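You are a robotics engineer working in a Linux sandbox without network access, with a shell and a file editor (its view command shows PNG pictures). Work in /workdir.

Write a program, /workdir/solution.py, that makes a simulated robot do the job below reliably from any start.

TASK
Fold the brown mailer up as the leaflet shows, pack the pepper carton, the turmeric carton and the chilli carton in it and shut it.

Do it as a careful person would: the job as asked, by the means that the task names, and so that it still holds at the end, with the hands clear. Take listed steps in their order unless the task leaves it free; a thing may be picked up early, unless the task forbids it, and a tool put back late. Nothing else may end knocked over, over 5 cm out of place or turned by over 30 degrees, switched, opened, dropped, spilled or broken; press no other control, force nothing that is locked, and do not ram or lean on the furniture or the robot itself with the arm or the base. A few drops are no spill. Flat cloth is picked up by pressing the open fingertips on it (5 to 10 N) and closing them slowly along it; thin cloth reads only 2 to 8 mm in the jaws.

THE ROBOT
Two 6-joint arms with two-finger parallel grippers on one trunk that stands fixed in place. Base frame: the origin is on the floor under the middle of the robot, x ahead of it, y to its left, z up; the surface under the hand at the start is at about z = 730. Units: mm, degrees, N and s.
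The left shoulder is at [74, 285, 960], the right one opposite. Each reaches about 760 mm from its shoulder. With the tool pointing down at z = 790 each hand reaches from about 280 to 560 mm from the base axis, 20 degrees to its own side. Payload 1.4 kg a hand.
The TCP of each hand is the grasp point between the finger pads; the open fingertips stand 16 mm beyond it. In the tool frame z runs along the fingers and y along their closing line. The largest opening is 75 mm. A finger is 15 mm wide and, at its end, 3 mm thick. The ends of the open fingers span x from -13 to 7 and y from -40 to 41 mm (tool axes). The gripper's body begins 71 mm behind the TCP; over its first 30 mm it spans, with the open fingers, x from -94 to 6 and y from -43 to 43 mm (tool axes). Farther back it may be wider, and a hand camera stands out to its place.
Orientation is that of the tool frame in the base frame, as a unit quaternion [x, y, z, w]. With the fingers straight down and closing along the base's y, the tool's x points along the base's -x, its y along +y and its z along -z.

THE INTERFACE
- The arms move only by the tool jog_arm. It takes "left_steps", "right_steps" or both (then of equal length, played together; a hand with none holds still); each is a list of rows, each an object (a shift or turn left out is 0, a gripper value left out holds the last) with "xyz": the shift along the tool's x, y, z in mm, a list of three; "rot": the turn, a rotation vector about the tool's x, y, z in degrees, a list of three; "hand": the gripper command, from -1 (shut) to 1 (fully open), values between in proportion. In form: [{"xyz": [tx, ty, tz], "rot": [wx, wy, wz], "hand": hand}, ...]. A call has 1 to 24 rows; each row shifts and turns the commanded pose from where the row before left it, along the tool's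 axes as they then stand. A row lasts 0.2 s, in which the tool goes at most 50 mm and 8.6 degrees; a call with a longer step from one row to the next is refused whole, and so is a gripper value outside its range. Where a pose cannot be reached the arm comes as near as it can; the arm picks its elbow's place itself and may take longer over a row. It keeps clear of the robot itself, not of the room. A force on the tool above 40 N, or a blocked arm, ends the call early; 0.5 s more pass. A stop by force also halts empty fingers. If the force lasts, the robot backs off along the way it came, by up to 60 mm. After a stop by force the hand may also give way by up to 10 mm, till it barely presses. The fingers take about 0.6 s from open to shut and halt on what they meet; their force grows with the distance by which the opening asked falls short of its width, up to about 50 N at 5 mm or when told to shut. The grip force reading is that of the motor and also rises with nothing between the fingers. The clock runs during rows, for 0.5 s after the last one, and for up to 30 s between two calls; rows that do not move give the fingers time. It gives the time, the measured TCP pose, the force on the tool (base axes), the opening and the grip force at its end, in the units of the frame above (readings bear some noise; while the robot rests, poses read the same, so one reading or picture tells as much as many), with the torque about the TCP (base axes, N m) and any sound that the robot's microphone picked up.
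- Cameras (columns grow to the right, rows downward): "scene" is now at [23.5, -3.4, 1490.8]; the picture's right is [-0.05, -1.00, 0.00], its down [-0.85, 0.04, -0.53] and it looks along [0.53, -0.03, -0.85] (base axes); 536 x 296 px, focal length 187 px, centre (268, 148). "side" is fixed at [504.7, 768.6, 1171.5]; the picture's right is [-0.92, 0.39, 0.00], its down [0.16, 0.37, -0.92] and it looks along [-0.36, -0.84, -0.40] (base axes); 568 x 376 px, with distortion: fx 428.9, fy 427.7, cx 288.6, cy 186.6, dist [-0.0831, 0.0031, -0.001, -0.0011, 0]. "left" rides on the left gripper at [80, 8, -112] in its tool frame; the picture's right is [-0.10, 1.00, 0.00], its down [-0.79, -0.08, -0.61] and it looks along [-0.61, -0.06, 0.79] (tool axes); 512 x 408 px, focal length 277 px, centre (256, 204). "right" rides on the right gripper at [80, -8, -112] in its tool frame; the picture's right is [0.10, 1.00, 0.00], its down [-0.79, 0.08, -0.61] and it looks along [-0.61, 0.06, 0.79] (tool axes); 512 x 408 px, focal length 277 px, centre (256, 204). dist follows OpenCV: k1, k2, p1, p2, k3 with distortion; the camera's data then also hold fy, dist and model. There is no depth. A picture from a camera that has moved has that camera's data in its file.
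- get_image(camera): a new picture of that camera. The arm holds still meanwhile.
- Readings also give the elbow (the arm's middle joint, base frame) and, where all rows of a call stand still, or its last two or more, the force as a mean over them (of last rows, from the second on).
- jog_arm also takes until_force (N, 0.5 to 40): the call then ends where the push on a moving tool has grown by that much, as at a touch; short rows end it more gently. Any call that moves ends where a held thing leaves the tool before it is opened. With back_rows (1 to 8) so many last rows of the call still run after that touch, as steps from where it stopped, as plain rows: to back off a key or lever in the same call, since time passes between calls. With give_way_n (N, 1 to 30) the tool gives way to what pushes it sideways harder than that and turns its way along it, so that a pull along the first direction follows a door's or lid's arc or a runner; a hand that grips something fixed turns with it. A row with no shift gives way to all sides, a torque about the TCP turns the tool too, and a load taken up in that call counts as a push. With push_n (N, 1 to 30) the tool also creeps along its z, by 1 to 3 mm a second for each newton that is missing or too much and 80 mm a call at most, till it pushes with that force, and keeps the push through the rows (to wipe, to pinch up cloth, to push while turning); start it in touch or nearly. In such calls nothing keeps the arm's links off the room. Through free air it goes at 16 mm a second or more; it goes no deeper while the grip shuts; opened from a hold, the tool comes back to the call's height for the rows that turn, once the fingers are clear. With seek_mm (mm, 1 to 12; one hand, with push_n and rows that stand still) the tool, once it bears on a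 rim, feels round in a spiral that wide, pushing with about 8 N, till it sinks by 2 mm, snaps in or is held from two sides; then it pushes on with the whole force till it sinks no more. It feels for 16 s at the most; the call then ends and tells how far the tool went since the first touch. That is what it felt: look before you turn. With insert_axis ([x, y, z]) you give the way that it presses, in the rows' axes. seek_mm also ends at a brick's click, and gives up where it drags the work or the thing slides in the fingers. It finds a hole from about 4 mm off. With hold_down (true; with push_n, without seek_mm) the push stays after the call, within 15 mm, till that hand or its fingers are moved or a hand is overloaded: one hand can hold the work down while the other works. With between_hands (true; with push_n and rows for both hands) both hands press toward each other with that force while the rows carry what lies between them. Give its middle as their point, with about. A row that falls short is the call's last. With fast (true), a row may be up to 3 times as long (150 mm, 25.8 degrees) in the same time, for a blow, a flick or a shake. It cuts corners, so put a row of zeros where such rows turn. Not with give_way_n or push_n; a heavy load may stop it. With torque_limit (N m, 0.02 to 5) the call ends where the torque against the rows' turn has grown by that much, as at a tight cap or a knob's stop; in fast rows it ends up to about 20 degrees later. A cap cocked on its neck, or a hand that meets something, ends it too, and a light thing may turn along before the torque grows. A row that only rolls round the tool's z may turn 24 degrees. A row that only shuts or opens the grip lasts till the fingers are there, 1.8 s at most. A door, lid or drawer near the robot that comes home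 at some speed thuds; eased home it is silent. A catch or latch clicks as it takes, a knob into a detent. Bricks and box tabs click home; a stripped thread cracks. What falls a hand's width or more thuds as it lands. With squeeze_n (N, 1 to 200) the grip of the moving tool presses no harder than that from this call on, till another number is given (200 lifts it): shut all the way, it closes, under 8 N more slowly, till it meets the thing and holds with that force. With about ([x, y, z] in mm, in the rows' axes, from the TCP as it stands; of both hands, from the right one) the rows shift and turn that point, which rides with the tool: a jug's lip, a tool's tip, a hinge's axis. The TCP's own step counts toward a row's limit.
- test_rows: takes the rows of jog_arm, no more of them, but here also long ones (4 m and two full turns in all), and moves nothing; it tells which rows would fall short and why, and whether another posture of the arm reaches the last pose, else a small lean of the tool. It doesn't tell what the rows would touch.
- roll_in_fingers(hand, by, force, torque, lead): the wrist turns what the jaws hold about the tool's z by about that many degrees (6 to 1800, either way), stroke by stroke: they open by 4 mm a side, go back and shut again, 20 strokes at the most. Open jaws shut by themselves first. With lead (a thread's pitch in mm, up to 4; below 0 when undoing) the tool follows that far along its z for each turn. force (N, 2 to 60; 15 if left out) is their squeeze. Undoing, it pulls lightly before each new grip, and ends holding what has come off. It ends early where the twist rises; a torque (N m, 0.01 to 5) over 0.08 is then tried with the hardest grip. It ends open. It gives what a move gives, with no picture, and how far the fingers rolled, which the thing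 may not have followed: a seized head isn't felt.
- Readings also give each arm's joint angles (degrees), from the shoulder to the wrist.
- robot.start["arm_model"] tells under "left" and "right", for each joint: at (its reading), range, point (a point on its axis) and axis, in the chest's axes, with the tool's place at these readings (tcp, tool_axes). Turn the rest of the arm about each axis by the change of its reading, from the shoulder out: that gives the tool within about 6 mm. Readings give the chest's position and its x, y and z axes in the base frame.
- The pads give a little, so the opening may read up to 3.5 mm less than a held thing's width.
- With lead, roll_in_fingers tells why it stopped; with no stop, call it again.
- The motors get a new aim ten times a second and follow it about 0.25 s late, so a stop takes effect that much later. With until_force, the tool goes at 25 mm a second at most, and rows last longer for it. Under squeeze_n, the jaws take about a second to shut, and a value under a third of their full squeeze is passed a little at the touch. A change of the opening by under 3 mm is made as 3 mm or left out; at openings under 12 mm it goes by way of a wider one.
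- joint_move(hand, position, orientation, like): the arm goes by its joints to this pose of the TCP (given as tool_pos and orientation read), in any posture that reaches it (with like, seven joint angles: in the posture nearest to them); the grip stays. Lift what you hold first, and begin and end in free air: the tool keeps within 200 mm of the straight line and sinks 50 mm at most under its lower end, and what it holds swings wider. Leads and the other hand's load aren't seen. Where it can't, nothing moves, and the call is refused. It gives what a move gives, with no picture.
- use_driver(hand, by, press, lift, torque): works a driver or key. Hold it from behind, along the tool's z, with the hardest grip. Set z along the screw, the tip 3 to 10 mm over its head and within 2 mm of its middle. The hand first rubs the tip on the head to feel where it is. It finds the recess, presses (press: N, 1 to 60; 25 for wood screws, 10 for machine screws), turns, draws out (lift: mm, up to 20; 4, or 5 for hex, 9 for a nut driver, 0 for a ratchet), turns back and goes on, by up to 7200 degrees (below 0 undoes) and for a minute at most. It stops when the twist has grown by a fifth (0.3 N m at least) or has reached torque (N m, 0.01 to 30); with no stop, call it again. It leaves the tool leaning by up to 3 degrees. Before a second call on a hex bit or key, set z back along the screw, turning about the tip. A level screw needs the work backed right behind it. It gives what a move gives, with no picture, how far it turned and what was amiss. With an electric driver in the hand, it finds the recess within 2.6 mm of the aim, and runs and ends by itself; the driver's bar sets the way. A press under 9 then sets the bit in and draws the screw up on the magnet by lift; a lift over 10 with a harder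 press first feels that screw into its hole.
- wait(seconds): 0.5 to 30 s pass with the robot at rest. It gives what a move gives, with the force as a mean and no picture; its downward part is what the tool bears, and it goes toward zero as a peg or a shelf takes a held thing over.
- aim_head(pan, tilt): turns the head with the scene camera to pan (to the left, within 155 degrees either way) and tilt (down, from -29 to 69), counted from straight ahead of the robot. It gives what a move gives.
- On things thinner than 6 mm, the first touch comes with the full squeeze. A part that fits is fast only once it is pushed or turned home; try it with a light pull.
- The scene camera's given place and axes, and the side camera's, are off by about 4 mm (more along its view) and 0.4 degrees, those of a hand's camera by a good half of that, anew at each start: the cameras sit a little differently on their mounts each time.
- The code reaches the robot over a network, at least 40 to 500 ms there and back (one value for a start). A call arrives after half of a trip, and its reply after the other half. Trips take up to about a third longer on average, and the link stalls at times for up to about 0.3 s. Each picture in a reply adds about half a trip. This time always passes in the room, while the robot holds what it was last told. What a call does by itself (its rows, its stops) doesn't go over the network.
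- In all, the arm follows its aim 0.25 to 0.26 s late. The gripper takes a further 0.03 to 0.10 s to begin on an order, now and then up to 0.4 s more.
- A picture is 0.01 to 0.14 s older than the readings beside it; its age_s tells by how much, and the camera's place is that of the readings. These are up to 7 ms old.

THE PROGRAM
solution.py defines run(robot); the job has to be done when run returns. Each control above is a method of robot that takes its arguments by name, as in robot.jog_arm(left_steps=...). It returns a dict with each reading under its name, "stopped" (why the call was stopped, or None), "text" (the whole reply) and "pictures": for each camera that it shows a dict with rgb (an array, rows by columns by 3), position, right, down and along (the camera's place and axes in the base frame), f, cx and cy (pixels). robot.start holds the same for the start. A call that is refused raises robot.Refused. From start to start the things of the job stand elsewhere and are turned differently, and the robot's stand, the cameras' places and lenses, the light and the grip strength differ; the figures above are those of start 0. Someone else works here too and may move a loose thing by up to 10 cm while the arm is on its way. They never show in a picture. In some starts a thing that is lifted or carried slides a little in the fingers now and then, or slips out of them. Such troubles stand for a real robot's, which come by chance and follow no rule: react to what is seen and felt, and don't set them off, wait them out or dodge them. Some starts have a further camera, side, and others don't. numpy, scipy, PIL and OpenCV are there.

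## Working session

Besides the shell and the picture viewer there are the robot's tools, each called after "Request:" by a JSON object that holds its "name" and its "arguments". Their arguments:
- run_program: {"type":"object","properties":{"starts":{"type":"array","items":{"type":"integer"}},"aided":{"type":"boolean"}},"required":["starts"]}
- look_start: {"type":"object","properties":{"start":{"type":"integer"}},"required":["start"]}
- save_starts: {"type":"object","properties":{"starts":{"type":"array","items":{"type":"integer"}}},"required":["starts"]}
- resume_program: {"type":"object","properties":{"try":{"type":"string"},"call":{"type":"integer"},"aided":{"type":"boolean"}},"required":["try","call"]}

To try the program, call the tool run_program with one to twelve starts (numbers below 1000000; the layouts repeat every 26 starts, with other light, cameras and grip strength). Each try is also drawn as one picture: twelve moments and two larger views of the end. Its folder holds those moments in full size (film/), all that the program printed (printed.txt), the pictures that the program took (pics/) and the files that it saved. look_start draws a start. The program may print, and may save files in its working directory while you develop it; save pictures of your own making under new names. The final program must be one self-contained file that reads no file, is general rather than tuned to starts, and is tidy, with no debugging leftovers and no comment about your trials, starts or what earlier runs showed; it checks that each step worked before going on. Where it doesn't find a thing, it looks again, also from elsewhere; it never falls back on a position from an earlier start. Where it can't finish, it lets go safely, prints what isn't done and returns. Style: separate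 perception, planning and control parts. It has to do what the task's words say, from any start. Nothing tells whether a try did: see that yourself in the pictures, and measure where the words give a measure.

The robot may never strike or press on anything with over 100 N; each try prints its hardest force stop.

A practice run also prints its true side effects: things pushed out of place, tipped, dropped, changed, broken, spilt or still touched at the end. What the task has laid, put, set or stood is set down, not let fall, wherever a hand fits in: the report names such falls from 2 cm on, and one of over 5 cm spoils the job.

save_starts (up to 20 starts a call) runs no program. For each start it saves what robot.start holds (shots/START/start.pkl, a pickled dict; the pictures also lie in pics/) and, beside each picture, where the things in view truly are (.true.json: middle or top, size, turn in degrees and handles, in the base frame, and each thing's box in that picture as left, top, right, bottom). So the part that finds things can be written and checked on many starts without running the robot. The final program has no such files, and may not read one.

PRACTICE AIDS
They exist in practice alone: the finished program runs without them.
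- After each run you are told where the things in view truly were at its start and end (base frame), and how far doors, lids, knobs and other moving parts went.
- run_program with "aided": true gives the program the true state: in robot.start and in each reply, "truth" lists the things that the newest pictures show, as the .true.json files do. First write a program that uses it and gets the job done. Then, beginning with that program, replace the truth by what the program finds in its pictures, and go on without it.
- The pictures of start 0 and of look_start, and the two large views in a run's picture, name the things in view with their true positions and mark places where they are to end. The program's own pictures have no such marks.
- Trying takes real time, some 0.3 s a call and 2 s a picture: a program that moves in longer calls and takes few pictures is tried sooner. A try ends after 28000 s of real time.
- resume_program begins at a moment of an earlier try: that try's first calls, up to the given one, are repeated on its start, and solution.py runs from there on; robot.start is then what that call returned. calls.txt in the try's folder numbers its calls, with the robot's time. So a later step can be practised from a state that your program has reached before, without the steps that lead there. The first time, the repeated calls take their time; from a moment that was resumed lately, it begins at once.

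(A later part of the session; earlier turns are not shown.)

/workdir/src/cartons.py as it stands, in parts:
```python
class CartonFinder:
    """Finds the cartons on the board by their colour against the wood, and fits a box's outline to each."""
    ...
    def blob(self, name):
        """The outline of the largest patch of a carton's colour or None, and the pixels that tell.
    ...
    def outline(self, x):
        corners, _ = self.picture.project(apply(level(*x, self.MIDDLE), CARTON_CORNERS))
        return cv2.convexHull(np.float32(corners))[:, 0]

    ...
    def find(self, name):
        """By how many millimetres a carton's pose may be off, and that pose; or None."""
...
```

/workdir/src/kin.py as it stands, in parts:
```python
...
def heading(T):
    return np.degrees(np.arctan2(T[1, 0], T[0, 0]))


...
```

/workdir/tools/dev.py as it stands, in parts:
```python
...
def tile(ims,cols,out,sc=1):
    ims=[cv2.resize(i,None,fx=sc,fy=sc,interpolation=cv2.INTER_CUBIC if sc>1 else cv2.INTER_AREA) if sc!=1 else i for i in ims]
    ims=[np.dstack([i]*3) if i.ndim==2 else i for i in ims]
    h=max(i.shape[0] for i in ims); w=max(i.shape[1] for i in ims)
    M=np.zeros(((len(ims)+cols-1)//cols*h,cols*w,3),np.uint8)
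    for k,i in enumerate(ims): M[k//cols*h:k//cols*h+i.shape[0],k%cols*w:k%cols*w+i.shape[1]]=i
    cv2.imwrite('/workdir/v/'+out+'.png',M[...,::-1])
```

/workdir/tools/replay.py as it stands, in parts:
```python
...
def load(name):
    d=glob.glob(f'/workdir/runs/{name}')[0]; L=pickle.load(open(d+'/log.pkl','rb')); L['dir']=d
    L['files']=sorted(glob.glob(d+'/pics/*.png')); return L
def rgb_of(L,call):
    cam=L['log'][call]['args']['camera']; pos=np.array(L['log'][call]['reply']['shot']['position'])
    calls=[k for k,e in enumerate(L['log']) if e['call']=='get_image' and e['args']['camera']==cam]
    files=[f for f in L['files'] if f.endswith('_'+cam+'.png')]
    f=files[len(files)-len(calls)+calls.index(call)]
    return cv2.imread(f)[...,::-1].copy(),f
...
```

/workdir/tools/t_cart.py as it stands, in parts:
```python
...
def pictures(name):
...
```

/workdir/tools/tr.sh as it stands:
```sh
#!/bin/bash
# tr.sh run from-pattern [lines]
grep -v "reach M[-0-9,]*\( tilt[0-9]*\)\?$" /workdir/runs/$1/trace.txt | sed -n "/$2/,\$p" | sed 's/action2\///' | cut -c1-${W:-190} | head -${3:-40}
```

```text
truly, at the start (base frame, mm): brown mailer middle [366.0, -30.0, 741.0], turned -45.0 degrees; pepper carton middle [209.0, 223.0, 748.0], turned 76.0 degrees; brown mailer inside top [368.0, -28.0, 742.0], turned -45.0 degrees; turmeric carton middle [601.0, -270.0, 748.0], turned 161.0 degrees; chilli carton middle [641.0, -203.0, 748.0], turned -148.0 degrees; brown mailer left back ear middle [342.0, 92.0, 741.0], turned to 0.0 degrees (shut 90.0, open 0.0); brown mailer left outer wall middle [286.0, 49.0, 741.0], turned to 0.0 degrees (shut 90.0, open 0.0); brown mailer left wall top middle [266.0, 69.0, 741.0], turned to -0.0 degrees (shut 90.0, open 0.0);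 brown mailer left inner wall middle [247.0, 88.0, 741.0], turned to -0.0 degrees (shut 90.0, open 0.0); brown mailer left lid wing middle [399.0, 139.0, 741.0], turned to 0.0 degrees (shut 90.0, open 0.0); brown mailer back wall middle [417.0, 21.0, 741.0], turned to -0.0 degrees (shut 90.0, open 0.0); sample parcel work board middle [414.0, 18.0, 735.0], turned -45.0 degrees; brown mailer left front ear middle [243.0, -7.0, 741.0], turned to -0.0 degrees (shut 90.0, open 0.0); brown mailer lid middle [467.0, 71.0, 741.0], turned to -0.0 degrees (shut 90.0, open 0.0); brown mailer front wall middle [315.0, -81.0, 741.0], turned to 0.0 degrees (shut 90.0, open 0.0); brown mailer right front ear middle [389.0, -153.0, 741.0], turned to -0.0 degrees (shut 90.0, open 0.0)
truly, at the end (base frame, mm): brown mailer middle [389.0, -31.0, 741.0], turned -93.0 degrees; pepper carton middle [391.0, 9.0, 750.0], turned 90.0 degrees; brown mailer inside top [393.0, -31.0, 742.0], turned -93.0 degrees; turmeric carton middle [399.0, -31.0, 750.0], turned 88.0 degrees; chilli carton middle [392.0, -78.0, 750.0], turned 85.0 degrees; brown mailer right wall top middle [385.0, -115.0, 793.0], turned to 86.9 degrees (shut 90.0, open 0.0); brown mailer left wall top middle [393.0, 53.0, 793.0], turned to 92.6 degrees (shut 90.0, open 0.0); brown mailer left front ear middle [366.0, 54.0, 766.0], turned to 89.4 degrees (shut 90.0, open 0.0); brown mailer right front ear middle [358.0, -113.0, 766.0], turned to 89.4 degrees (shut 90.0, open 0.0); brown mailer right lid wing middle [385.0, -104.0, 772.0], turned to 103.0 degrees (shut 90.0, open 0.0); brown mailer left lid wing middle [392.0, 45.0, 772.0], turned to 93.0 degrees (shut 90.0, open 0.0); brown mailer right inner wall middle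 [385.0, -112.0, 768.0], turned to 92.3 degrees (shut 90.0, open 0.0); brown mailer right outer wall middle [385.0, -117.0, 767.0], turned to 89.5 degrees (shut 90.0, open 0.0); brown mailer left outer wall middle [393.0, 55.0, 767.0], turned to 89.5 degrees (shut 90.0, open 0.0); brown mailer left inner wall middle [393.0, 50.0, 768.0], turned to 86.6 degrees (shut 90.0, open 0.0); brown mailer lid middle [389.0, -31.0, 791.0], turned to 91.2 degrees (shut 90.0, open 0.0)
truly, parts that move: brown mailer left back ear turns from 90 (shut) to 0 (open) degrees: 0 at the start, -50.4 to 172 on the way, 89.4 at the end; brown mailer left outer wall turns from 90 (shut) to 0 (open) degrees: 0 at the start, -0.1 to 90.5 on the way, 89.5 at the end; brown mailer left wall top turns from 90 (shut) to 0 (open) degrees: -0 at the start, -1.1 to 103.4 on the way, 92.6 at the end; brown mailer left inner wall turns from 90 (shut) to 0 (open) degrees: -0 at the start, -0 to 105.8 on the way, 86.6 at the end; brown mailer left lid wing turns from 90 (shut) to 0 (open) degrees: 0 at the start, -13.5 to 172 on the way, 93 at the end; brown mailer back wall turns from 90 (shut) to 0 (open) degrees: -0 at the start, -0 to 158.1 on the way, 91.4 at the end; brown mailer left front ear turns from 90 (shut) to 0 (open) degrees: -0 at the start, -4.4 to 172 on the way, 89.4 at the end; brown mailer lid turns from 90 (shut) to 0 (open) degrees: -0 at the start, -18.9 to 91.2 on the way, 91.2 at the end
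#0 0s looking for the blank
#11 14s folding the front wall up
#50 78s lifting the lid
#69 118s folding the back wall up
#79 155s folding the ears in
#97 198s folding the ears in
#116 242s rolling the side walls in
#149 307s rolling the side walls in
#172 350s packing the pepper carton
#211 418s packing the turmeric carton
#228 449s packing the chilli carton
#254 497s pushing the cartons together
#261 509s shutting the lid
{'bearL': 89.4, 'outerL': 89.5, 'topL': 92.6, 'innerL': 86.6, 'wingL': 93.0, 'back': 91.4, 'fearL': 89.4, 'lid': 91.2, 'front': 89.0, 'fearR': 89.4, 'innerR': 92.3, 'topR': 86.9, 'outerR': 89.5, 'bearR': 89.4, 'wingR': 103.0, 'tuck': 88.3}
ALL DONE 589.0

start 28: the program ran to its end; ended at 614 s after 320 calls; force stops 0; side effects: none; picture: runs/047_start28/film.png
truly, at the start (base frame, mm): brown mailer middle [472.0, -66.0, 741.0], turned -45.0 degrees; pepper carton middle [385.0, 172.0, 748.0], turned -72.0 degrees; brown mailer inside top [474.0, -63.0, 742.0], turned -45.0 degrees; turmeric carton middle [704.0, -135.0, 748.0], turned -22.0 degrees; chilli carton middle [714.0, -325.0, 748.0], turned -17.0 degrees; brown mailer left inner wall middle [353.0, 53.0, 741.0], turned to -0.0 degrees (shut 90.0, open 0.0); brown mailer left wall top middle [372.0, 33.0, 741.0], turned to -0.0 degrees (shut 90.0, open 0.0); brown mailer left front ear middle [349.0, -43.0, 741.0], turned to -0.0 degrees (shut 90.0, open 0.0); brown mailer left outer wall middle [392.0, 13.0, 741.0], turned to 0.0 degrees (shut 90.0, open 0.0); brown mailer front wall middle [421.0, -116.0, 741.0], turned to 0.0 degrees (shut 90.0, open 0.0); brown mailer left back ear middle [448.0, 57.0, 741.0], turned to 0.0 degrees (shut 90.0, open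 0.0); brown mailer right front ear middle [495.0, -188.0, 741.0], turned to -0.0 degrees (shut 90.0, open 0.0); brown mailer left lid wing middle [505.0, 104.0, 741.0], turned to 0.0 degrees (shut 90.0, open 0.0); brown mailer back wall middle [523.0, -15.0, 741.0], turned to -0.0 degrees (shut 90.0, open 0.0); sample parcel work board middle [520.0, -18.0, 735.0], turned -45.0 degrees; brown mailer right outer wall middle [551.0, -145.0, 741.0], turned to 0.0 degrees (shut 90.0, open 0.0)
truly, at the end (base frame, mm): brown mailer middle [391.0, 18.0, 741.0], turned -93.0 degrees; pepper carton middle [402.0, 59.0, 750.0], turned -92.0 degrees; brown mailer inside top [395.0, 18.0, 742.0], turned -93.0 degrees; turmeric carton middle [399.0, 17.0, 750.0], turned -91.0 degrees; chilli carton middle [395.0, -28.0, 750.0], turned -93.0 degrees; brown mailer tuck flap middle [348.0, 21.0, 850.0], turned to 52.1 degrees (shut 90.0, open 0.0); brown mailer right lid wing middle [386.0, -55.0, 811.0], turned to 103.0 degrees (shut 90.0, open 0.0); brown mailer left lid wing middle [394.0, 95.0, 810.0], turned to 91.4 degrees (shut 90.0, open 0.0); brown mailer right wall top middle [387.0, -65.0, 793.0], turned to 88.4 degrees (shut 90.0, open 0.0); brown mailer left wall top middle [396.0, 102.0, 793.0], turned to 90.1 degrees (shut 90.0, open 0.0); brown mailer lid middle [403.0, 18.0, 824.0], turned to 45.9 degrees (shut 90.0, open 0.0); brown mailer right front ear middle [360.0, -64.0, 765.0], turned to 89.4 degrees (shut 90.0, open 0.0); brown mailer left front ear middle [370.0, 103.0, 765.0], turned to 89.4 degrees (shut 90.0, open 0.0); brown mailer right outer wall middle [386.0, -67.0, 767.0], turned to 89.5 degrees (shut 90.0, open 0.0); brown mailer right inner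 wall middle [387.0, -62.0, 768.0], turned to 90.8 degrees (shut 90.0, open 0.0); brown mailer left inner wall middle [396.0, 99.0, 768.0], turned to 89.1 degrees (shut 90.0, open 0.0)
truly, parts that move: brown mailer left inner wall turns from 90 (shut) to 0 (open) degrees: -0 at the start, -0 to 106.9 on the way, 89.1 at the end; brown mailer left wall top turns from 90 (shut) to 0 (open) degrees: -0 at the start, -0.8 to 100.6 on the way, 90.1 at the end; brown mailer left front ear turns from 90 (shut) to 0 (open) degrees: -0 at the start, -4.2 to 172 on the way, 89.4 at the end; brown mailer left outer wall turns from 90 (shut) to 0 (open) degrees: 0 at the start, -0.1 to 90.5 on the way, 89.5 at the end; brown mailer front wall turns from 90 (shut) to 0 (open) degrees: 0 at the start, 0 to 146.6 on the way, 90.4 at the end; brown mailer left back ear turns from 90 (shut) to 0 (open) degrees: 0 at the start, -55.4 to 172 on the way, 89.4 at the end; brown mailer right front ear turns from 90 (shut) to 0 (open) degrees: -0 at the start, -15.8 to 172 on the way, 89.4 at the end; brown mailer left lid wing turns from 90 (shut) to 0 (open) degrees: 0 at the start, -5 to 172 on the way, 91.4 at the end
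#0 0s looking for the blank
#11 14s folding the front wall up
#75 108s lifting the lid
#94 148s folding the back wall up
#104 184s folding the ears in
#122 229s folding the ears in
#141 273s rolling the side walls in
#165 325s rolling the side walls in
#187 368s packing the pepper carton
#204 402s packing the turmeric carton
#239 462s packing the chilli carton
#274 523s pushing the cartons together
#281 534s shutting the lid
{'innerL': 89.1, 'topL': 90.1, 'fearL': 89.4, 'outerL': 89.5, 'front': 90.4, 'bearL': 89.4, 'fearR': 89.4, 'wingL': 91.4, 'back': 91.5, 'outerR': 89.5, 'lid': 45.9, 'topR': 88.4, 'innerR': 90.8, 'bearR': 89.4, 'wingR': 103.0, 'tuck': 52.1}
CRASH ensure:1794 < ensure:2319 < ensure2:2350 < work:1815 < EXPERIMENT:2355 < run:2338 Failure('shutting the lid')

start 46: the program ran to its end; ended at 560 s after 258 calls; force stops 0; side effects: none; picture: runs/047_start46/film.png
truly, at the start (base frame, mm): brown mailer middle [453.0, 17.0, 741.0], turned -45.0 degrees; pepper carton middle [248.0, 286.0, 748.0], turned -171.0 degrees; brown mailer inside top [456.0, 20.0, 742.0], turned -45.0 degrees; turmeric carton middle [707.0, -219.0, 748.0], turned -176.0 degrees; chilli carton middle [738.0, -125.0, 748.0], turned -68.0 degrees; brown mailer left inner wall middle [334.0, 136.0, 741.0], turned to -0.0 degrees (shut 90.0, open 0.0); brown mailer left wall top middle [354.0, 116.0, 741.0], turned to -0.0 degrees (shut 90.0, open 0.0); brown mailer left outer wall middle [374.0, 96.0, 741.0], turned to 0.0 degrees (shut 90.0, open 0.0); brown mailer left front ear middle [330.0, 40.0, 741.0], turned to -0.0 degrees (shut 90.0, open 0.0); brown mailer left back ear middle [430.0, 140.0, 741.0], turned to 0.0 degrees (shut 90.0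, open 0.0); brown mailer left lid wing middle [486.0, 187.0, 741.0], turned to 0.0 degrees (shut 90.0, open 0.0); brown mailer front wall middle [402.0, -34.0, 741.0], turned to 0.0 degrees (shut 90.0, open 0.0); brown mailer back wall middle [504.0, 68.0, 741.0], turned to -0.0 degrees (shut 90.0, open 0.0); sample parcel work board middle [501.0, 65.0, 735.0], turned -45.0 degrees; brown mailer lid middle [554.0, 118.0, 741.0], turned to -0.0 degrees (shut 90.0, open 0.0); brown mailer tuck flap middle [602.0, 166.0, 741.0], turned to -0.0 degrees (shut 90.0, open 0.0)
truly, at the end (base frame, mm): brown mailer middle [424.0, -33.0, 741.0], turned -101.0 degrees; pepper carton middle [249.0, 284.0, 748.0], turned -170.0 degrees; brown mailer inside top [428.0, -34.0, 742.0], turned -101.0 degrees; turmeric carton middle [707.0, -219.0, 748.0], turned -176.0 degrees; chilli carton middle [738.0, -125.0, 748.0], turned -68.0 degrees; brown mailer right lid wing middle [451.0, -136.0, 839.0], turned to 12.4 degrees (shut 90.0, open 0.0); brown mailer left lid wing middle [468.0, 35.0, 840.0], turned to 96.0 degrees (shut 90.0, open 0.0); brown mailer right wall top middle [409.0, -116.0, 793.0], turned to 88.0 degrees (shut 90.0, open 0.0); brown mailer tuck flap middle [477.0, -43.0, 905.0], turned to -0.0 degrees (shut 90.0, open 0.0); brown mailer left wall top middle [440.0, 49.0, 793.0], turned to 89.2 degrees (shut 90.0, open 0.0); brown mailer right front ear middle [383.0, -111.0, 765.0], turned to 89.4 degrees (shut 90.0, open 0.0); brown mailer right outer wall middle [408.0, -118.0, 767.0], turned to 89.5 degrees (shut 90.0, open 0.0); brown mailer right inner wall middle [409.0, -113.0, 768.0], turned to 91.2 degrees (shut 90.0, open 0.0); brown mailer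 lid middle [473.0, -43.0, 838.0], turned to -3.3 degrees (shut 90.0, open 0.0); brown mailer left front ear middle [414.0, 54.0, 765.0], turned to 89.4 degrees (shut 90.0, open 0.0); brown mailer right back ear middle [435.0, -120.0, 765.0], turned to 89.4 degrees (shut 90.0, open 0.0)
truly, parts that move: brown mailer left inner wall turns from 90 (shut) to 0 (open) degrees: -0 at the start, -0 to 114.4 on the way, 90 at the end; brown mailer left wall top turns from 90 (shut) to 0 (open) degrees: -0 at the start, -0.9 to 101.3 on the way, 89.2 at the end; brown mailer left outer wall turns from 90 (shut) to 0 (open) degrees: 0 at the start, -2 to 90.5 on the way, 89.5 at the end; brown mailer left front ear turns from 90 (shut) to 0 (open) degrees: -0 at the start, -4.3 to 172 on the way, 89.4 at the end; brown mailer left back ear turns from 90 (shut) to 0 (open) degrees: 0 at the start, -63.5 to 172 on the way, 89.4 at the end; brown mailer left lid wing turns from 90 (shut) to 0 (open) degrees: 0 at the start, -9.2 to 172 on the way, 96 at the end; brown mailer front wall turns from 90 (shut) to 0 (open) degrees: 0 at the start, 0 to 145.9 on the way, 89.7 at the end; brown mailer back wall turns from 90 (shut) to 0 (open) degrees: -0 at the start, -0 to 161.7 on the way, 89.4 at the end
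#0 0s looking for the blank
#11 14s folding the front wall up
#66 105s lifting the lid
#86 149s folding the back wall up
#96 188s folding the ears in
#114 232s folding the ears in
#124 262s folding the ears in
#143 309s rolling the side walls in
#167 364s rolling the side walls in
#199 439s packing the pepper carton
While packing the pepper carton: left hand out of reach, approached as far as the arm can.
#224 497s packing the pepper carton
While packing the pepper carton: left hand out of reach, approached as far as the arm can.
{'innerL': 90.0, 'topL': 89.2, 'outerL': 89.5, 'fearL': 89.4, 'bearL': 89.4, 'wingL': 96.0, 'front': 89.7, 'back': 89.4, 'lid': -3.3, 'tuck': -0.0, 'fearR': 89.4, 'outerR': 89.5, 'topR': 88.0, 'bearR': 89.4, 'innerR': 91.2, 'wingR': 12.4}
CRASH ensure:1794 < ensure:2319 < ensure2:2350 < work:1813 < EXPERIMENT:2355 < run:2338 Failure('packing the pepper carton')
```

```bash
cd /workdir; W=210 tools/tr.sh 047_start31 "packing the pepper" 100 | cut -c1-200 | grep -v "pack/reach\|go_to_view" | head -60
```

```text
#184 356s == packing the pepper carton
#187 364s cartons pepper ~1 at[360. 405.] d[ 0.2  2.1 -1. ]
#189 369s pack/take_carton M402,46,-87 |l [357 -30  10] F[-0 -2  2] w37
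#190 370s pack M402,46,-87 |l [358 -29  80] F[ 0  1 -3] w37
#192 374s look35 l 0.88 0.1s dM[-1.7 -0.  -0.8] topL=92:-5 innerL=87:+5
#194 378s pack/lower_carton M402,46,-87 |l [43  2 15] F[ 1 -1  1] w37
#195 379s pack M402,46,-87 |l [48  2 16] F[ 2 -1  2] w37
#196 382s pack M402,45,-87 |l [46  3 16] F[ 2 -2  1] w43
#197 384s withdraw/shift M402,45,-87 |l [ 34 -36  70] F[-1  1 -3] w43
#201 389s look36 rl 0.89 0.2s dM[-1.3  0.1 -0.7] topL=92:-5 innerL=87:+6 tuck=0:+5
#201 389s cartons pepper ~1 at[407.  96.] d[3.7 4.9 1. ] BOX[-50.7   7.7  -1.  750. ]
#201 389s == packing the turmeric carton
#204 396s cartons turmeric ~1 at[ 615. -208.] d[-0.4 -2.3 -0.2]
#206 400s pack/take_carton M402,45,-87 |r [265 199   9] F[ 0 -0  2] w38
#207 402s pack M402,45,-87 |r [265 198  77] F[-1 -1 -2] w38
#209 407s look37 r 0.85 0.1s dM[-1.3  1.  -0.9] topL=92:-5 innerL=87:+6 tuck=0:+5
#211 411s pack/lower_carton M402,45,-87 |r [ 5  3 13] F[ 0 -1  1] w38
#212 412s pack M402,45,-87 |r [-2  4 11] F[ 3 -2  1] w38
#213 415s pack M402,45,-87 |r [-0  3 10] F[-1  1 -0] w43
#214 417s withdraw/shift M402,45,-87 |r [ -2 -33  68] F[-3  3 -1] w43
#218 420s look38 rl 0.87 0.2s dM[-2.1 -0.1 -0.7] topL=92:-5 innerL=87:+6 tuck=0:+6
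#218 420s cartons pepper ~1 at[407.  96.] d[3.6 7.5 4. ] BOX[-50.7   7.7  -1.  750. ] turmeric ~1 at[409.  45.] d[ 4.6  5.  -1. ] BOX[  0.4   7.    1.  750. ]
#218 420s == packing the chilli carton
#221 429s cartons chilli ~1 at[ 750. -226.] d[-1.5 -3.3 -1. ]
#223 433s take_carton/pull_carton M402,45,-87 |r [308 376   8] F[0 2 0] w0
#224 434s take_carton/pull_carton M402,45,-87 |r [301 361  11] F[ 1 -8  3] w0
#225 436s take_carton/pull_carton M402,45,-87 back=89 |r [271 295  11] F[-0  7  1] w0
#226 438s take_carton/pull_carton M402,45,-87 |r [278 275  59] F[-1  6 -1] w48
#227 438s cartons chilli ~1 at[ 684. -203.] d[-3.4 -4.4 -0.2]
#230 443s cartons chilli ~1 at[ 684. -203.] d[ 0.8  1.  -0.2]
#232 446s take_carton/pull_carton M402,45,-87 |r [279 314   7] F[ 1 -7  3] w28
#233 448s take_carton/pull_carton M402,45,-87 |r [266 280   8] F[ 2 -8  1] w28
#234 451s take_carton/pull_carton M402,45,-87 |r [204 131   3] F[-2  6 -1] w28
#235 453s take_carton/pull_carton M402,45,-87 |r [203 132  63] F[ 1 -4 -2] w60
#236 453s cartons chilli ~1 at[ 520. -148.] d[-0.9  1.8 -0.2]
#239 458s cartons chilli ~1 at[ 520. -148.] d[-0.6 -1.   0.5]
#241 462s pack/take_carton M402,45,-87 |r [205 110   9] F[-0 -1  1] w37
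#242 464s pack M402,45,-87 |r [205 110  78] F[-0  0 -1] w37
#244 468s look39 r 0.34 REJECTED 0.1s
#248 474s look40 ll 0.48 REJECTED 1.2s
#248 474s look41 ll 0.69 FAR 3.1s dM[-3.8 -1.7 -0.5] topL=92:-4 innerL=87:+6
#250 484s pack/lower_carton M397,84,-70 |r [-43   8  26] F[ 4 -6 18] w37
#251 485s pack/lower_carton M397,84,-70 |r [-40   4  83] F[ 0 -0 -2] w37
#253 489s pack/lower_carton M400,87,-70 |r [-43   9  25] F[ 1 -4 17] w37
#254 491s pack/lower_carton M400,87,-70 |r [-37   3  81] F[ 2 -3 -1] w37
#256 494s pack/lower_carton M406,93,-69 |r [-47   9  27] F[ 3 -5 15] w37
#257 496s pack/lower_carton M406,93,-69 |r [-42   4  82] F[-1  0 -2] w37
#257 496s TROUBLE the carton does not go down
#259 502s recover/clear_hands M406,93,-69 |r [267  37  10] F[-0 -2  2] w37
#260 504s withdraw/shift M406,93,-69 |l [36 32 77] F[ 0 -0 -2] w75
#261 506s withdraw/shift M406,93,-69 |r [287  21  50] F[ 1  4 -1] w45
#262 508s clear_hands/shift M406,93,-69 |r [330   5 201] F[-2 -2 -2] w45
#263 509s clear_hands/shift M406,93,-69 |l [ 42  35 102] F[-1 -1 -1] w75
#266 511s look42 rl 0.90 0.8s dM[-1.   0.5 -0.6] topL=92:-4 innerL=87:+6 front?=90:-1
#269 514s look43 rl 0.89 0.2s dM[-1.9 -0.  -0.8] topL=92:-4 innerL=87:+7
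#269 514s == packing the chilli carton
#270 514s cartons chilli ~2 at[ 522. -149.] d[-2.   1.5  0.2]
#273 520s cartons chilli ~1 at[ 522. -149.] d[-1.7 -0.8  0.2]
#275 524s pack/take_carton M406,93,-69 |r [275  22   9] F[-0 -1  1] w37
#276 526s pack M406,93,-69 |r [274  22  79] F[ 1  1 -2] w37
```

View /workdir/runs/047_start39/film.png

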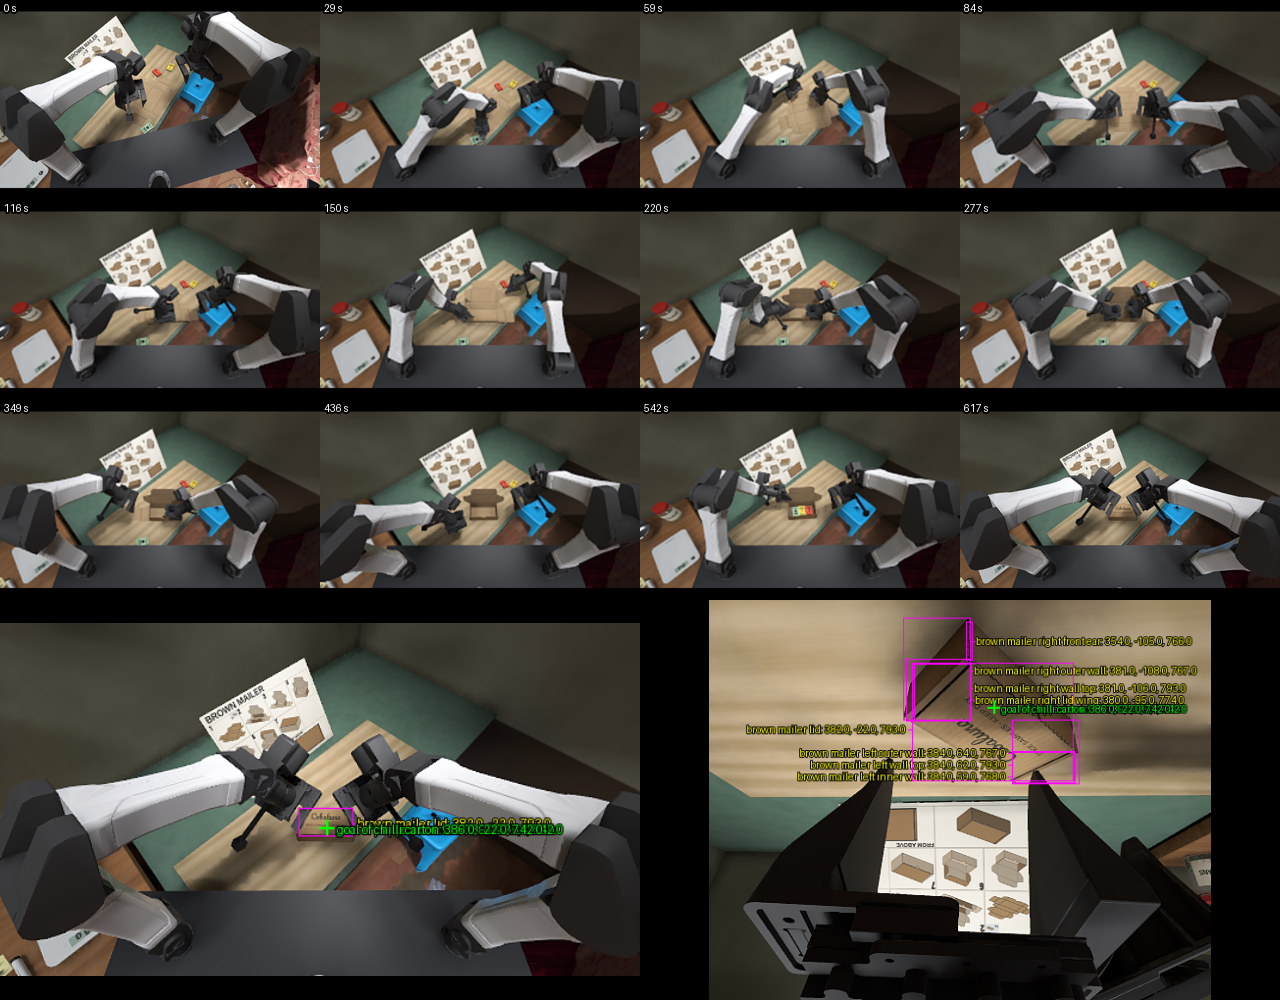

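```bash
cd /workdir; grep -n "^#24[2-9]" runs/047_start31/trace.txt | cut -c1-150; grep "^#24[2-5]\|^24[2-5]" runs/047_start31/calls.txt | cut -c1-200; echo; sed -n '/packing the turmeric/,$p' runs/047_start32/trace.txt | cut -c1-180 | sed 's/action2\///' | head -50
```

```text
240:#242 464s action2/pack M402,45,-87 |r [205 110  78] F[-0  0 -1] w37
241:#243 468s pack/reach M386,82,-82
242:#244 468s look39 r 0.34 REJECTED 0.1s
243:#245 471s go_to_view/reach M386,82,-82
244:#247 474s go_to_view/reach M394,80,-69 wingL=4 lid=-1
245:#248 474s look40 ll 0.48 REJECTED 1.2s
246:#248 474s look41 ll 0.69 FAR 3.1s dM[-3.8 -1.7 -0.5] topL=92:-4 innerL=87:+6
247:#249 481s lower_carton/reach M394,80,-69
242 464.0 s jog_arm
243 468.4 s jog_arm
244 468.5 s get_image
245 470.6 s jog_arm

#225 438s == packing the turmeric carton
#226 441s take_carton/reach M405,51,-92
#227 445s take_carton/reach M405,51,-92
#228 445s cartons turmeric ~3 at[ 670. -270.] d[41.6 24.1 11. ]
#229 449s go_to_view/reach M405,51,-92
#229 449s TROUBLE stopped in row 6 (right hand): the force on the tool passed its limit at 40 N (the readings are from after the stop); the commanded pose is now the measured one
#230 450s withdraw/shift M405,51,-92 |r [309 210 122] F[ 0 -3 -2] w75
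#231 451s clear_hands/shift M405,51,-92 |r [308 208 152] F[-0  6  1] w75
#232 453s clear_hands/shift M405,51,-92 |l [212 -35 198] F[ 0 -1 -2] w75
#233 456s go_to_view/reach M405,51,-92
#235 456s look38 rl 0.60 1.6s dM[-8.1  8.7  0.9] topR=91:-5 tuck=-0:+5
#236 460s go_to_view/reach M405,51,-92
#238 460s look39 rl 0.89 0.2s dM[-8.5  7.4  0.5] innerL=90:+4 topR=91:-6 tuck=-0:+6
#238 460s == packing the turmeric carton
#239 463s take_carton/reach M405,51,-92
#240 468s pull_carton/reach M405,51,-92
#241 468s cartons turmeric ~8 at[ 670. -270.] d[12.   8.7 -1. ]
#242 471s go_to_view/reach M405,51,-92
#243 471s cartons turmeric ~1 at[ 670. -270.] d[20.1  5.6 -0.2]
#244 473s take_carton/reach M405,51,-92
#245 475s take_carton/reach M405,51,-92
#246 475s cartons turmeric ~1 at[ 670. -270.] d[17.3  4.6  1.2]
#247 477s take_carton/reach M405,51,-92
#248 480s pack/take_carton M405,51,-92 |r [319 289  15] F[-0 -1  0] w37
#249 482s pack M405,51,-92 |r [318 286  86] F[-0 -4 -1] w37
#250 487s pack/reach M389,131,-72
#251 487s look40 r 0.17 REJECTED 0.1s
#252 490s go_to_view/reach M390,127,-73
#254 493s go_to_view/reach M376,120,-59 tilt1
#255 493s look41 ll 0.34 REJECTED 0.2s
#255 493s look42 ll 0.59 FAR REJECTED 2.8s
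#255 493s TROUBLE the mailer is not where it was
#256 500s clear_hands/reach M376,120,-59 tilt1
#257 502s clear_hands/shift M376,120,-59 tilt1 |r [216 189 197] F[ 1 -4 -3] w31
#258 503s clear_hands/shift M376,120,-59 |l [ 68  14 101] F[ 1  1 -2] w75
#259 507s survey/reach M376,120,-59
#262 513s go_to_view/reach M376,120,-59
#264 513s look43 rl 0.87 0.2s dM[-1.7 11.2  0.6] innerL=90:+4 topR=91:-6 tuck=-0:+5
#265 516s go_to_view/reach M376,120,-59
#267 516s look44 rl 0.88 0.2s dM[-1.7 10.5  0.1] topR=91:-5 tuck=-0:+5
```

```bash
cd /workdir; grep -o "look[0-9]* [a-z]* [0-9.]* .*dM\[[^]]*\]" runs/047_start32/trace.txt | awk 'NR<9 || NR%5==0' | cut -c1-70; grep cartons runs/047_start32/trace.txt | head -20 | cut -c1-200; cat src/solid.py; cat > /tmp/q.py <<'E'
import sys; sys.path.insert(0,'/workdir/tools')
from replay import *
L=load('047_start32')
for c in range(224,231):
    e=L['log'][c]; r=e['reply']
    print(c+1,e['call'],{k:len(v) for k,v in e['args'].items()},r.get('right_tool_pos'),r.get('right_joint angles'),r.get('right_contact_force'))
tile([rgb_of(L,227)[0],rgb_of(L,242)[0]],2,'r')
E
python3 /tmp/q.py
```

```text
look0 s 0.69 0.1s dM[ 2.1 10.3  0.3]
look1 r 0.68 0.1s dM[1.8 9.9 0. ]
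look2 l 0.78 0.2s dM[ 1.8 10.1 -0. ]
look3 r 0.78 0.1s dM[ 1.8 10.   0.2]
look4 l 0.85 0.1s dM[ 1.7 10.1  0.2]
look5 r 0.78 0.1s dM[ 1.7 10.1  0.2]
look6 l 0.79 0.1s dM[ 1.7 10.1  0.2]
look7 s 0.70 0.1s dM[ 2.1 10.2  0.2]
look9 rl 0.84 0.2s dM[-7.5  8.2 -0. ]
look14 l 0.77 0.1s dM[-7.8  7.6  0.6]
look19 r 0.83 0.1s dM[-7.6  7.8  0.6]
look24 rr 0.76 0.2s dM[-7.7  6.3  0.7]
look29 ll 0.82 2.8s dM[-7.5  8.3  0.7]
look34 ll 0.82 0.6s dM[-7.3  8.5  0.5]
look39 rl 0.89 0.2s dM[-8.5  7.4  0.5]
#11 14s cartons pepper ~8 at[269.  75.] d[ 7.4  4.8 -3. ] turmeric ~1 at[ 670. -270.] d[10.3  7.1 -1. ] chilli ~2 at[ 755. -199.] d[12.3  6.3  1. ]
#13 20s cartons pepper ~5 at[269.  75.] d[6.8 2.2 1.5]
#15 22s cartons pepper ~12 at[269.  75.] d[ 6.8 -2.5  1.5]
#17 24s cartons pepper ~20 at[269.  75.] d[  6.  -10.2   6. ]
#19 27s cartons
#24 32s cartons pepper ~8 at[269.  75.] d[ 7.6  4.9 -1.5]
#30 46s cartons pepper ~1 at[248. 213.] d[ 5.5  2.6 -0.2]
#202 403s cartons pepper ~1 at[248. 213.] d[3.9 7.6 0.5]
#208 412s cartons pepper ~1 at[351. 238.] d[6.1 7.1 0. ]
#211 415s cartons pepper ~1 at[351. 238.] d[5.5 6.4 0. ]
#225 438s cartons pepper ~1 at[407. 101.] d[12.5 11.9  0.5] BOX[-50.    0.3   3.  750. ]
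#228 445s cartons turmeric ~3 at[ 670. -270.] d[41.6 24.1 11. ]
#241 468s cartons turmeric ~8 at[ 670. -270.] d[12.   8.7 -1. ]
#243 471s cartons turmeric ~1 at[ 670. -270.] d[20.1  5.6 -0.2]
#246 475s cartons turmeric ~1 at[ 670. -270.] d[17.3  4.6  1.2]


def block(x, y, z, radius=0.0):
    """A box with rounded edges: (frame, half sizes of its core, radius)."""
    lo, hi = np.sort(np.array([x, y, z], float), axis=1).T
    return pose(np.eye(3), (lo + hi) / 2), (hi - lo) / 2 - radius, radius


def capsule(a, b, radius):
    a, b = np.asarray(a, float), np.asarray(b, float)
    z = unit(b - a)
    x = unit(np.cross(z, [0.3, 0.5, 0.8]))
    return pose(np.column_stack([x, np.cross(z, x), z]), (a + b) / 2), np.array([0, 0, np.linalg.norm(b - a) / 2]), radius


class Solids:
    """A set of rounded boxes."""

    def __init__(self, frames, halves, radii):
        self.frames, self.halves, self.radii = np.array(frames), np.array(halves), np.array(radii)
        grids = []
        for half, radius in zip(self.halves, self.radii):
            ticks = [np.linspace(-h, h, 1 + int(np.ceil(2 * h / max(25.0, radius)))) for h in half]
            grids.append(np.stack(np.meshgrid(*ticks), -1).reshape(-1, 3))
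        self.owner = np.repeat(np.arange(len(grids)), [len(g) for g in grids])
        self.grid = np.concatenate(grids)

    def placed(self, frames):
        other = copy(self)
        other.frames = frames
        return other

    def distances(self, points):
        """The distance of each point from each solid, below zero inside it."""
        local = (points[None] - self.frames[:, None, :3, 3]) @ self.frames[:, :3, :3]
        out = np.abs(local) - self.halves[:, None]
        return np.linalg.norm(np.maximum(out, 0), axis=2) + np.minimum(out.max(2), 0) - self.radii[:, None]

    def beads(self):
        """Points on the cores, with the radius around each."""
        frames = self.frames[self.owner]
        return np.einsum('nij,nj->ni', frames[:, :3, :3], self.grid) + frames[:, :3, 3], self.radii[self.owner]


class ArmShape:
    """The room that an arm takes up."""
    FINGER = [(16, 2, -9, 4), (2, -12, -16, 6), (-12, -24, -28, 11), (-24, -36, -44, 16), (-36, -51, -70, 23), (-51, -66, -80, 23)]

    def __init__(self, kin, side):
        self.kin = kin
        camera = np.array([80, -8 * side, -112])
        hand = [block((-94, 6), (-43, 43), (-101, -66), 4), capsule((-44, 0, -115), (-44, 0, -175), 30),
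                block(*np.column_stack([camera - 13, camera + 13]), 5), capsule((-20, 0, -125), camera, 5)]
        p, a = kin.points, kin.axes
        wrist = apply(kin.home, kin.wrist)
        out = unit(p[4] - wrist)
        fingers = [block((back, 7), (0, s * thick), (z0, z1)) for z0, z1, back, thick in self.FINGER for s in (-1, 1)]
        parts = [(5, kin.home @ T, half, radius) for T, half, radius in fingers + hand] + [
            (3, *capsule(wrist + 45 * out, wrist + 70 * out, 30)), (3, *capsule(p[3], wrist + 55 * out, 22)),
            (2, *capsule(p[3] - 15 * a[3], p[3] + 15 * a[3], 32)), (2, *capsule(p[2], p[3], 33))]
        self.links = [part[0] for part in parts]
        self.shut = Solids(*list(zip(*parts))[1:])
        self.spread = np.zeros_like(self.shut.frames)
        self.spread[:len(fingers), :3, 3] = np.outer([-0.5, 0.5] * len(self.FINGER), kin.home[:3, 1])

    def solids(self, q, opening, mount):
        links = mount @ np.array(self.kin.frames(q))
        return self.shut.placed(links[self.links] @ (self.shut.frames + opening * self.spread))


TRUNK = Solids(*zip(block((-200, 162), (-430, 430), (793, 860)), *(capsule((60, y, 860), (60, y, 985), 66) for y in (-300, 300))))
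225 get_image {'camera': 4} None None None
226 jog_arm {'left_steps': 4} [332.6, -30.6, 936.6] [45.4, 8.4, 0.0, 107.5, 35.3, 95.1, 13.3] [0.3, 0.4, -0.7]
227 jog_arm {'right_steps': 16} [665.5, -278.5, 814.6] [-2.5, 67.1, 0.0, 43.0, 39.6, 64.0, -40.1] [5.1, 0.4, -0.1]
228 get_image {'camera': 5} None None None
229 jog_arm {'right_steps': 6} [606.9, -258.8, 850.8] [4.4, 68.1, 0.0, 27.9, 65.7, 90.4, 0.7] [-2.1, -0.4, -2.5]
230 jog_arm {'right_steps': 4} [604.5, -259.8, 886.1] [4.3, 63.1, 0.0, 29.8, 66.6, 90.4, 0.6] [-3.5, 0.0, -1.9]
231 jog_arm {'right_steps': 2} [602.0, -258.8, 915.9] [4.4, 58.6, 0.0, 32.0, 66.6, 90.4, 0.5] [6.3, 0.1, 0.7]
```

View /workdir/v/r.png

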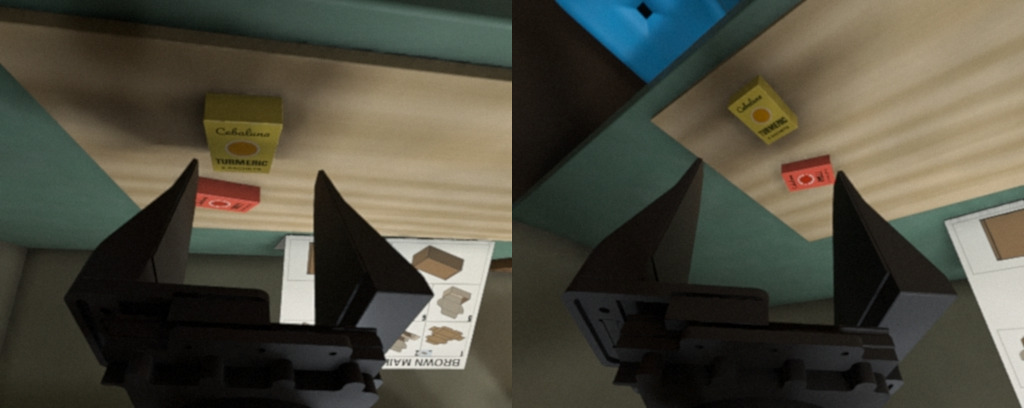

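```bash
cd /workdir/tools; cat > /tmp/q.py <<'E'
import sys; sys.path.insert(0,'/workdir/tools')
from t_cart import *
ims=[]; name=sys.argv[2]
for c,p,world,T in pictures(sys.argv[1]):
    if c+1 not in map(int,sys.argv[3:]): continue
    F=CartonFinder(p,world); s=F.find(name); im=p.rgb0.copy(); hull,known=F.blob(name)
    im=(im*(.5+.5*known[...,None])).astype(np.uint8)
    if hull is not None: cv2.polylines(im,[hull],True,(255,0,0),1)
    if s: cv2.polylines(im,[np.int32(F.outline([*s[1][:2,3],heading(s[1])]))],True,(255,255,255),1); print(s[0],(s[1]-T[name])[:2,3])
    ims.append(im)
tile(ims,len(ims) if len(ims)<4 else 3,'r')
E
cp /tmp/q.py t_cart1.py; python3 t_cart1.py 047_start32 turmeric 228 241 246; cd ..; sed -n '/folding the back wall/,$p' runs/047_start48/trace.txt | sed 's/action2\///;s/ensure2\///' | grep -v "reach M[-0-9,]*$" | cut -c1-210 | head -75
```

```text
3.1811316057671166 [41.6 24.1]
7.848860104393537 [12.   8.7]
0.6783318525127038 [17.3  4.6]
#105 182s == folding the back wall up
#107 190s fold_back/press M386,56,-91 topL=-1 |l [164  -4  -3] F[ 6 -2 25] w53
#108 194s fold_back M386,56,-91 back=132 |r [53 -2 56] F[ 1 -2 -1] w0
#109 197s fold_back M383,58,-92 bearL=-11 back=147 lid=14 bearR=-10 wingR=10 |r [49 -5 32] F[-2  3  2] w0
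#109 197s TROUBLE stopped in row 8 (right hand): the force on the tool passed its limit at 40 N (the readings are from after the stop); the commanded pose is now the measured one
#110 199s withdraw/shift M374,60,-95 bearL=-5 back=113 lid=9 bearR=-1 |r [65  0 76] F[-1  0 -2] w0
#111 200s withdraw/shift M346,65,-108 back=83 |l [185   4  49] F[-0  0 -2] w53
#112 202s clear_hands/shift M343,65,-110 front=58 |r [101  -1 198] F[ 1 -1 -2] w0
#113 205s clear_hands/shift M343,65,-110 back=78 |l [237  -0 190] F[-1  1 -1] w53
#116 208s look27 rl 0.38 REJECTED 1.3s
#116 208s look28 rl 0.78 FAR 7.5s dM[-1.   4.5 -0.3] front=58:+14 back?=78:-5 lid=8:+4 wingR=10:+11
#119 219s look29 rl 0.79 0.2s dM[-1.4  5.5 -0.6] front=58:+13 lid=8:+4 wingR=10:+11
#119 219s == folding the ears in
#121 226s hold_wall/pinch_wall M349,66,-110 front=89 back=73 lid=7 |r [ 58 -43  33] F[ 1 -1  0] w1
#122 228s hold_wall/pinch_wall M395,51,-90 tilt2 front=87 |r [67 31 36] F[ 2 -2  0] w1
#123 230s fold_ears/hold_wall M394,49,-90 front=89 |r [ 60 -46  32] F[ 2 -3  5] w1
#127 234s look30 ll 0.87 0.2s dM[0.2 6.  0.3] wingR=10:+9
#129 244s fold_ears M393,34,-95 front=92 topL=1 bearL=49 back=91 wingL=38 |l [53 64 43] F[10  0  5] w0
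#130 246s fold_ears M381,48,-89 tilt3 front=94 outerL=-1 bearL=22 wingL=16 |l [104  -5  60] F[-1  0 -5] w0
#131 251s fold_ears/reach M382,48,-89 tilt3 back=77
#132 256s fold_ears M384,48,-90 tilt3 fearL=9 |l [ 36 -38  47] F[ 0  0 -1] w0
#133 258s fold_ears M384,48,-90 tilt3 |l [88 -8 94] F[ 0  0 -2] w0
#134 260s go_to_view/reach M384,48,-90 tilt3 lid=-0
#136 263s go_to_view/reach M385,48,-90 tilt3
#137 263s look31 ll 0.76 2.7s dM[1.8 6.5 0.2] front=94:-3 fearL=9:+81 bearL=22:+1 back=77:-2 wingL=16:+2 lid=-0:+6 wingR=10:+8
#137 263s == folding the ears in
#138 270s fold_ears/reach M385,49,-90 tilt3
#139 275s fold_ears M386,49,-90 tilt3 bearL=168 back=58 |l [43 46 38] F[ 1 -1  1] w0
#140 277s fold_ears M386,49,-90 tilt3 bearL=88 |l [105  -5  60] F[-2 -0 -4] w0
#141 281s go_to_view/reach M386,49,-90 tilt3
#143 284s go_to_view/reach M386,49,-90 tilt3
#144 284s look32 ll 0.81 1.5s dM[ 1.4  6.9 -0.1] fearL=9:+81 bearL=88:+2 back=59:-1 wingL=16:+1 wingR=10:+7
#144 284s == folding the ears in
#145 288s withdraw/shift M390,51,-90 front=74 |r [ 87 -39  74] F[-3  3 -2] w40
#147 294s hold_wall/pinch_wall M395,50,-91 front=88 back=60 |l [ 48 -39  58] F[ 0 -2  1] w1
#148 295s hold_wall/pinch_wall M398,52,-91 |l [ 49 -36  58] F[-0 -3  2] w1
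#149 296s fold_ears/hold_wall M398,52,-90 |l [ 48 -42  57] F[0 0 9] w1
#153 300s look33 rr 0.85 0.9s dM[ 1.2  5.1 -0.1] front=89:+1 fearL=9:+82 wingR=10:+4
#155 310s fold_ears M398,52,-90 back=57 bearR=172 |r [57 41 13] F[ 1 -1  3] w0
#156 313s fold_ears M398,52,-90 bearR=91 |r [115  -8  43] F[-1  1 -4] w0
#158 323s fold_ears M398,52,-90 fearR=39 |r [ 49 -38  23] F[-1  3 -0] w0
#159 325s fold_ears M398,52,-90 |r [ 96 -11  73] F[-1 -1 -2] w0
#163 330s look34 rr 0.87 2.5s dM[ 1.   4.6 -0.3] front=89:+1 fearR=39:+0 fearL=9:+82 back=58:-0 bearR=91:+1 wingR=10:+0
#163 330s == folding the ears in
#165 339s fold_ears M398,52,-90 fearR=170 |r [ 47 -36  25] F[1 1 0] w0
#166 341s fold_ears M398,52,-90 fearR=89 |r [ 95 -10  74] F[-3  4 -2] w0
#170 346s look35 rr 0.83 1.7s dM[ 1.1  4.4 -0.2] front=89:+0 fearR=89:+1 fearL=9:+82 wingR=10:+0
#170 346s == rolling the side walls in
#170 346s == standing the back wall up
#172 354s stand_back/take_lid M398,52,-90 back=63 lid=13 wingR=3 |r [62 77 70] F[-0  2 -1] w1
#173 356s stand_back M398,52,-90 back=90 lid=-17 |r [60 51 75] F[ 1 -1  0] w1
#175 363s stand_back M398,52,-90 back=76 lid=-3 wingR=10 |r [145  63 109] F[-1 -4 -0] w40
#179 369s look36 rr 0.84 1.3s dM[ 1.8  4.8 -0.5] fearL=9:+82 back=76:+1 wingL=16:+0 lid=-3:-1 wingR=10:+0
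#181 377s roll_side M400,53,-90 outerL=1 outerR=21 topR=11 innerR=10 |r [170  -4  43] F[ 2  4 -1] w0 |l [ 46 -47  57] F[ 3 -1  8] w1
#182 381s roll_side M400,53,-90 outerR=90 topR=70 innerR=48 bearR=93 |r [78 -3 37] F[ 2 -2  2] w50
#183 384s roll_side M400,52,-90 topR=67 innerR=90 bearR=89 |r [50 -2 19] F[ 2 -1  1] w23
#184 386s withdraw/shift M399,52,-90 front=76 |l [ 81 -49  94] F[-1 -1 -2] w40
#185 388s roll_side/shift M399,52,-90 |l [190 -50  96] F[-0 -3  1] w40
#186 390s roll_side/latch_wall M403,61,-91 tilt1 topR=62 innerR=118 |r [75  0 21] F[ 2 -2  9] w7
#187 392s roll_side/latch_wall M409,73,-94 |r [67 -1 16] F[ 5 -3 15] w10
#188 393s roll_side/latch_wall M408,73,-95 |r [68 -2 15] F[ 2 -2 17] w12
#189 395s roll_side/latch_wall M408,74,-95 topR=59 innerR=121 |r [70 -2 15] F[-1 -2 17] w15
#190 396s roll_side/latch_wall M407,46,-96 tilt1 topR=55 innerR=115 |r [90 -4 18] F[ 3 -2  1] w30
#191 399s roll_side/latch_wall M407,62,-92 tilt2 topR=53 innerR=127 |r [75  1 21] F[ 1 -0 10] w8
#192 400s roll_side/latch_wall M412,74,-96 topR=55 innerR=124 |r [67 -0 14] F[ 2 -2 17] w12
#193 401s roll_side/latch_wall M412,74,-96 topR=53 innerR=127 |r [68 -1 14] F[ 4 -3 17] w15
#194 403s roll_side/latch_wall M408,45,-96 tilt1 topR=48 innerR=124 |r [93 -3 18] F[ 2 -2 -0] w28
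#195 405s roll_side/latch_wall M405,59,-91 tilt1 topR=53 innerR=126 |r [77  0 20] F[0 0 6] w6
#196 407s roll_side/latch_wall M411,70,-94 tilt1 topR=56 innerR=124 |r [68 -1 16] F[ 5 -4 14] w9
#197 408s roll_side/latch_wall M413,74,-95 |r [64 -1 15] F[ 3 -2 15] w10
#198 410s roll_side/latch_wall M412,75,-96 topR=53 innerR=126 |r [67 -2 14] F[ 0 -1 15] w13
#199 411s roll_side/latch_wall M408,45,-95 tilt1 topR=48 innerR=121 |r [91 -4 16] F[-2  2 -2] w30
#200 413s roll_side/latch_wall M409,56,-93 tilt3 topR=53 innerR=126 |r [81 -1 22] F[ 1 -1 10] w12
#201 415s roll_side/latch_wall M417,71,-97 tilt1 |r [70 -1 13] F[ 5 -4 16] w15
#202 417s roll_side/latch_wall M411,43,-96 topR=50 innerR=120 |r [92 -4 18] F[-1  0  0] w30
```

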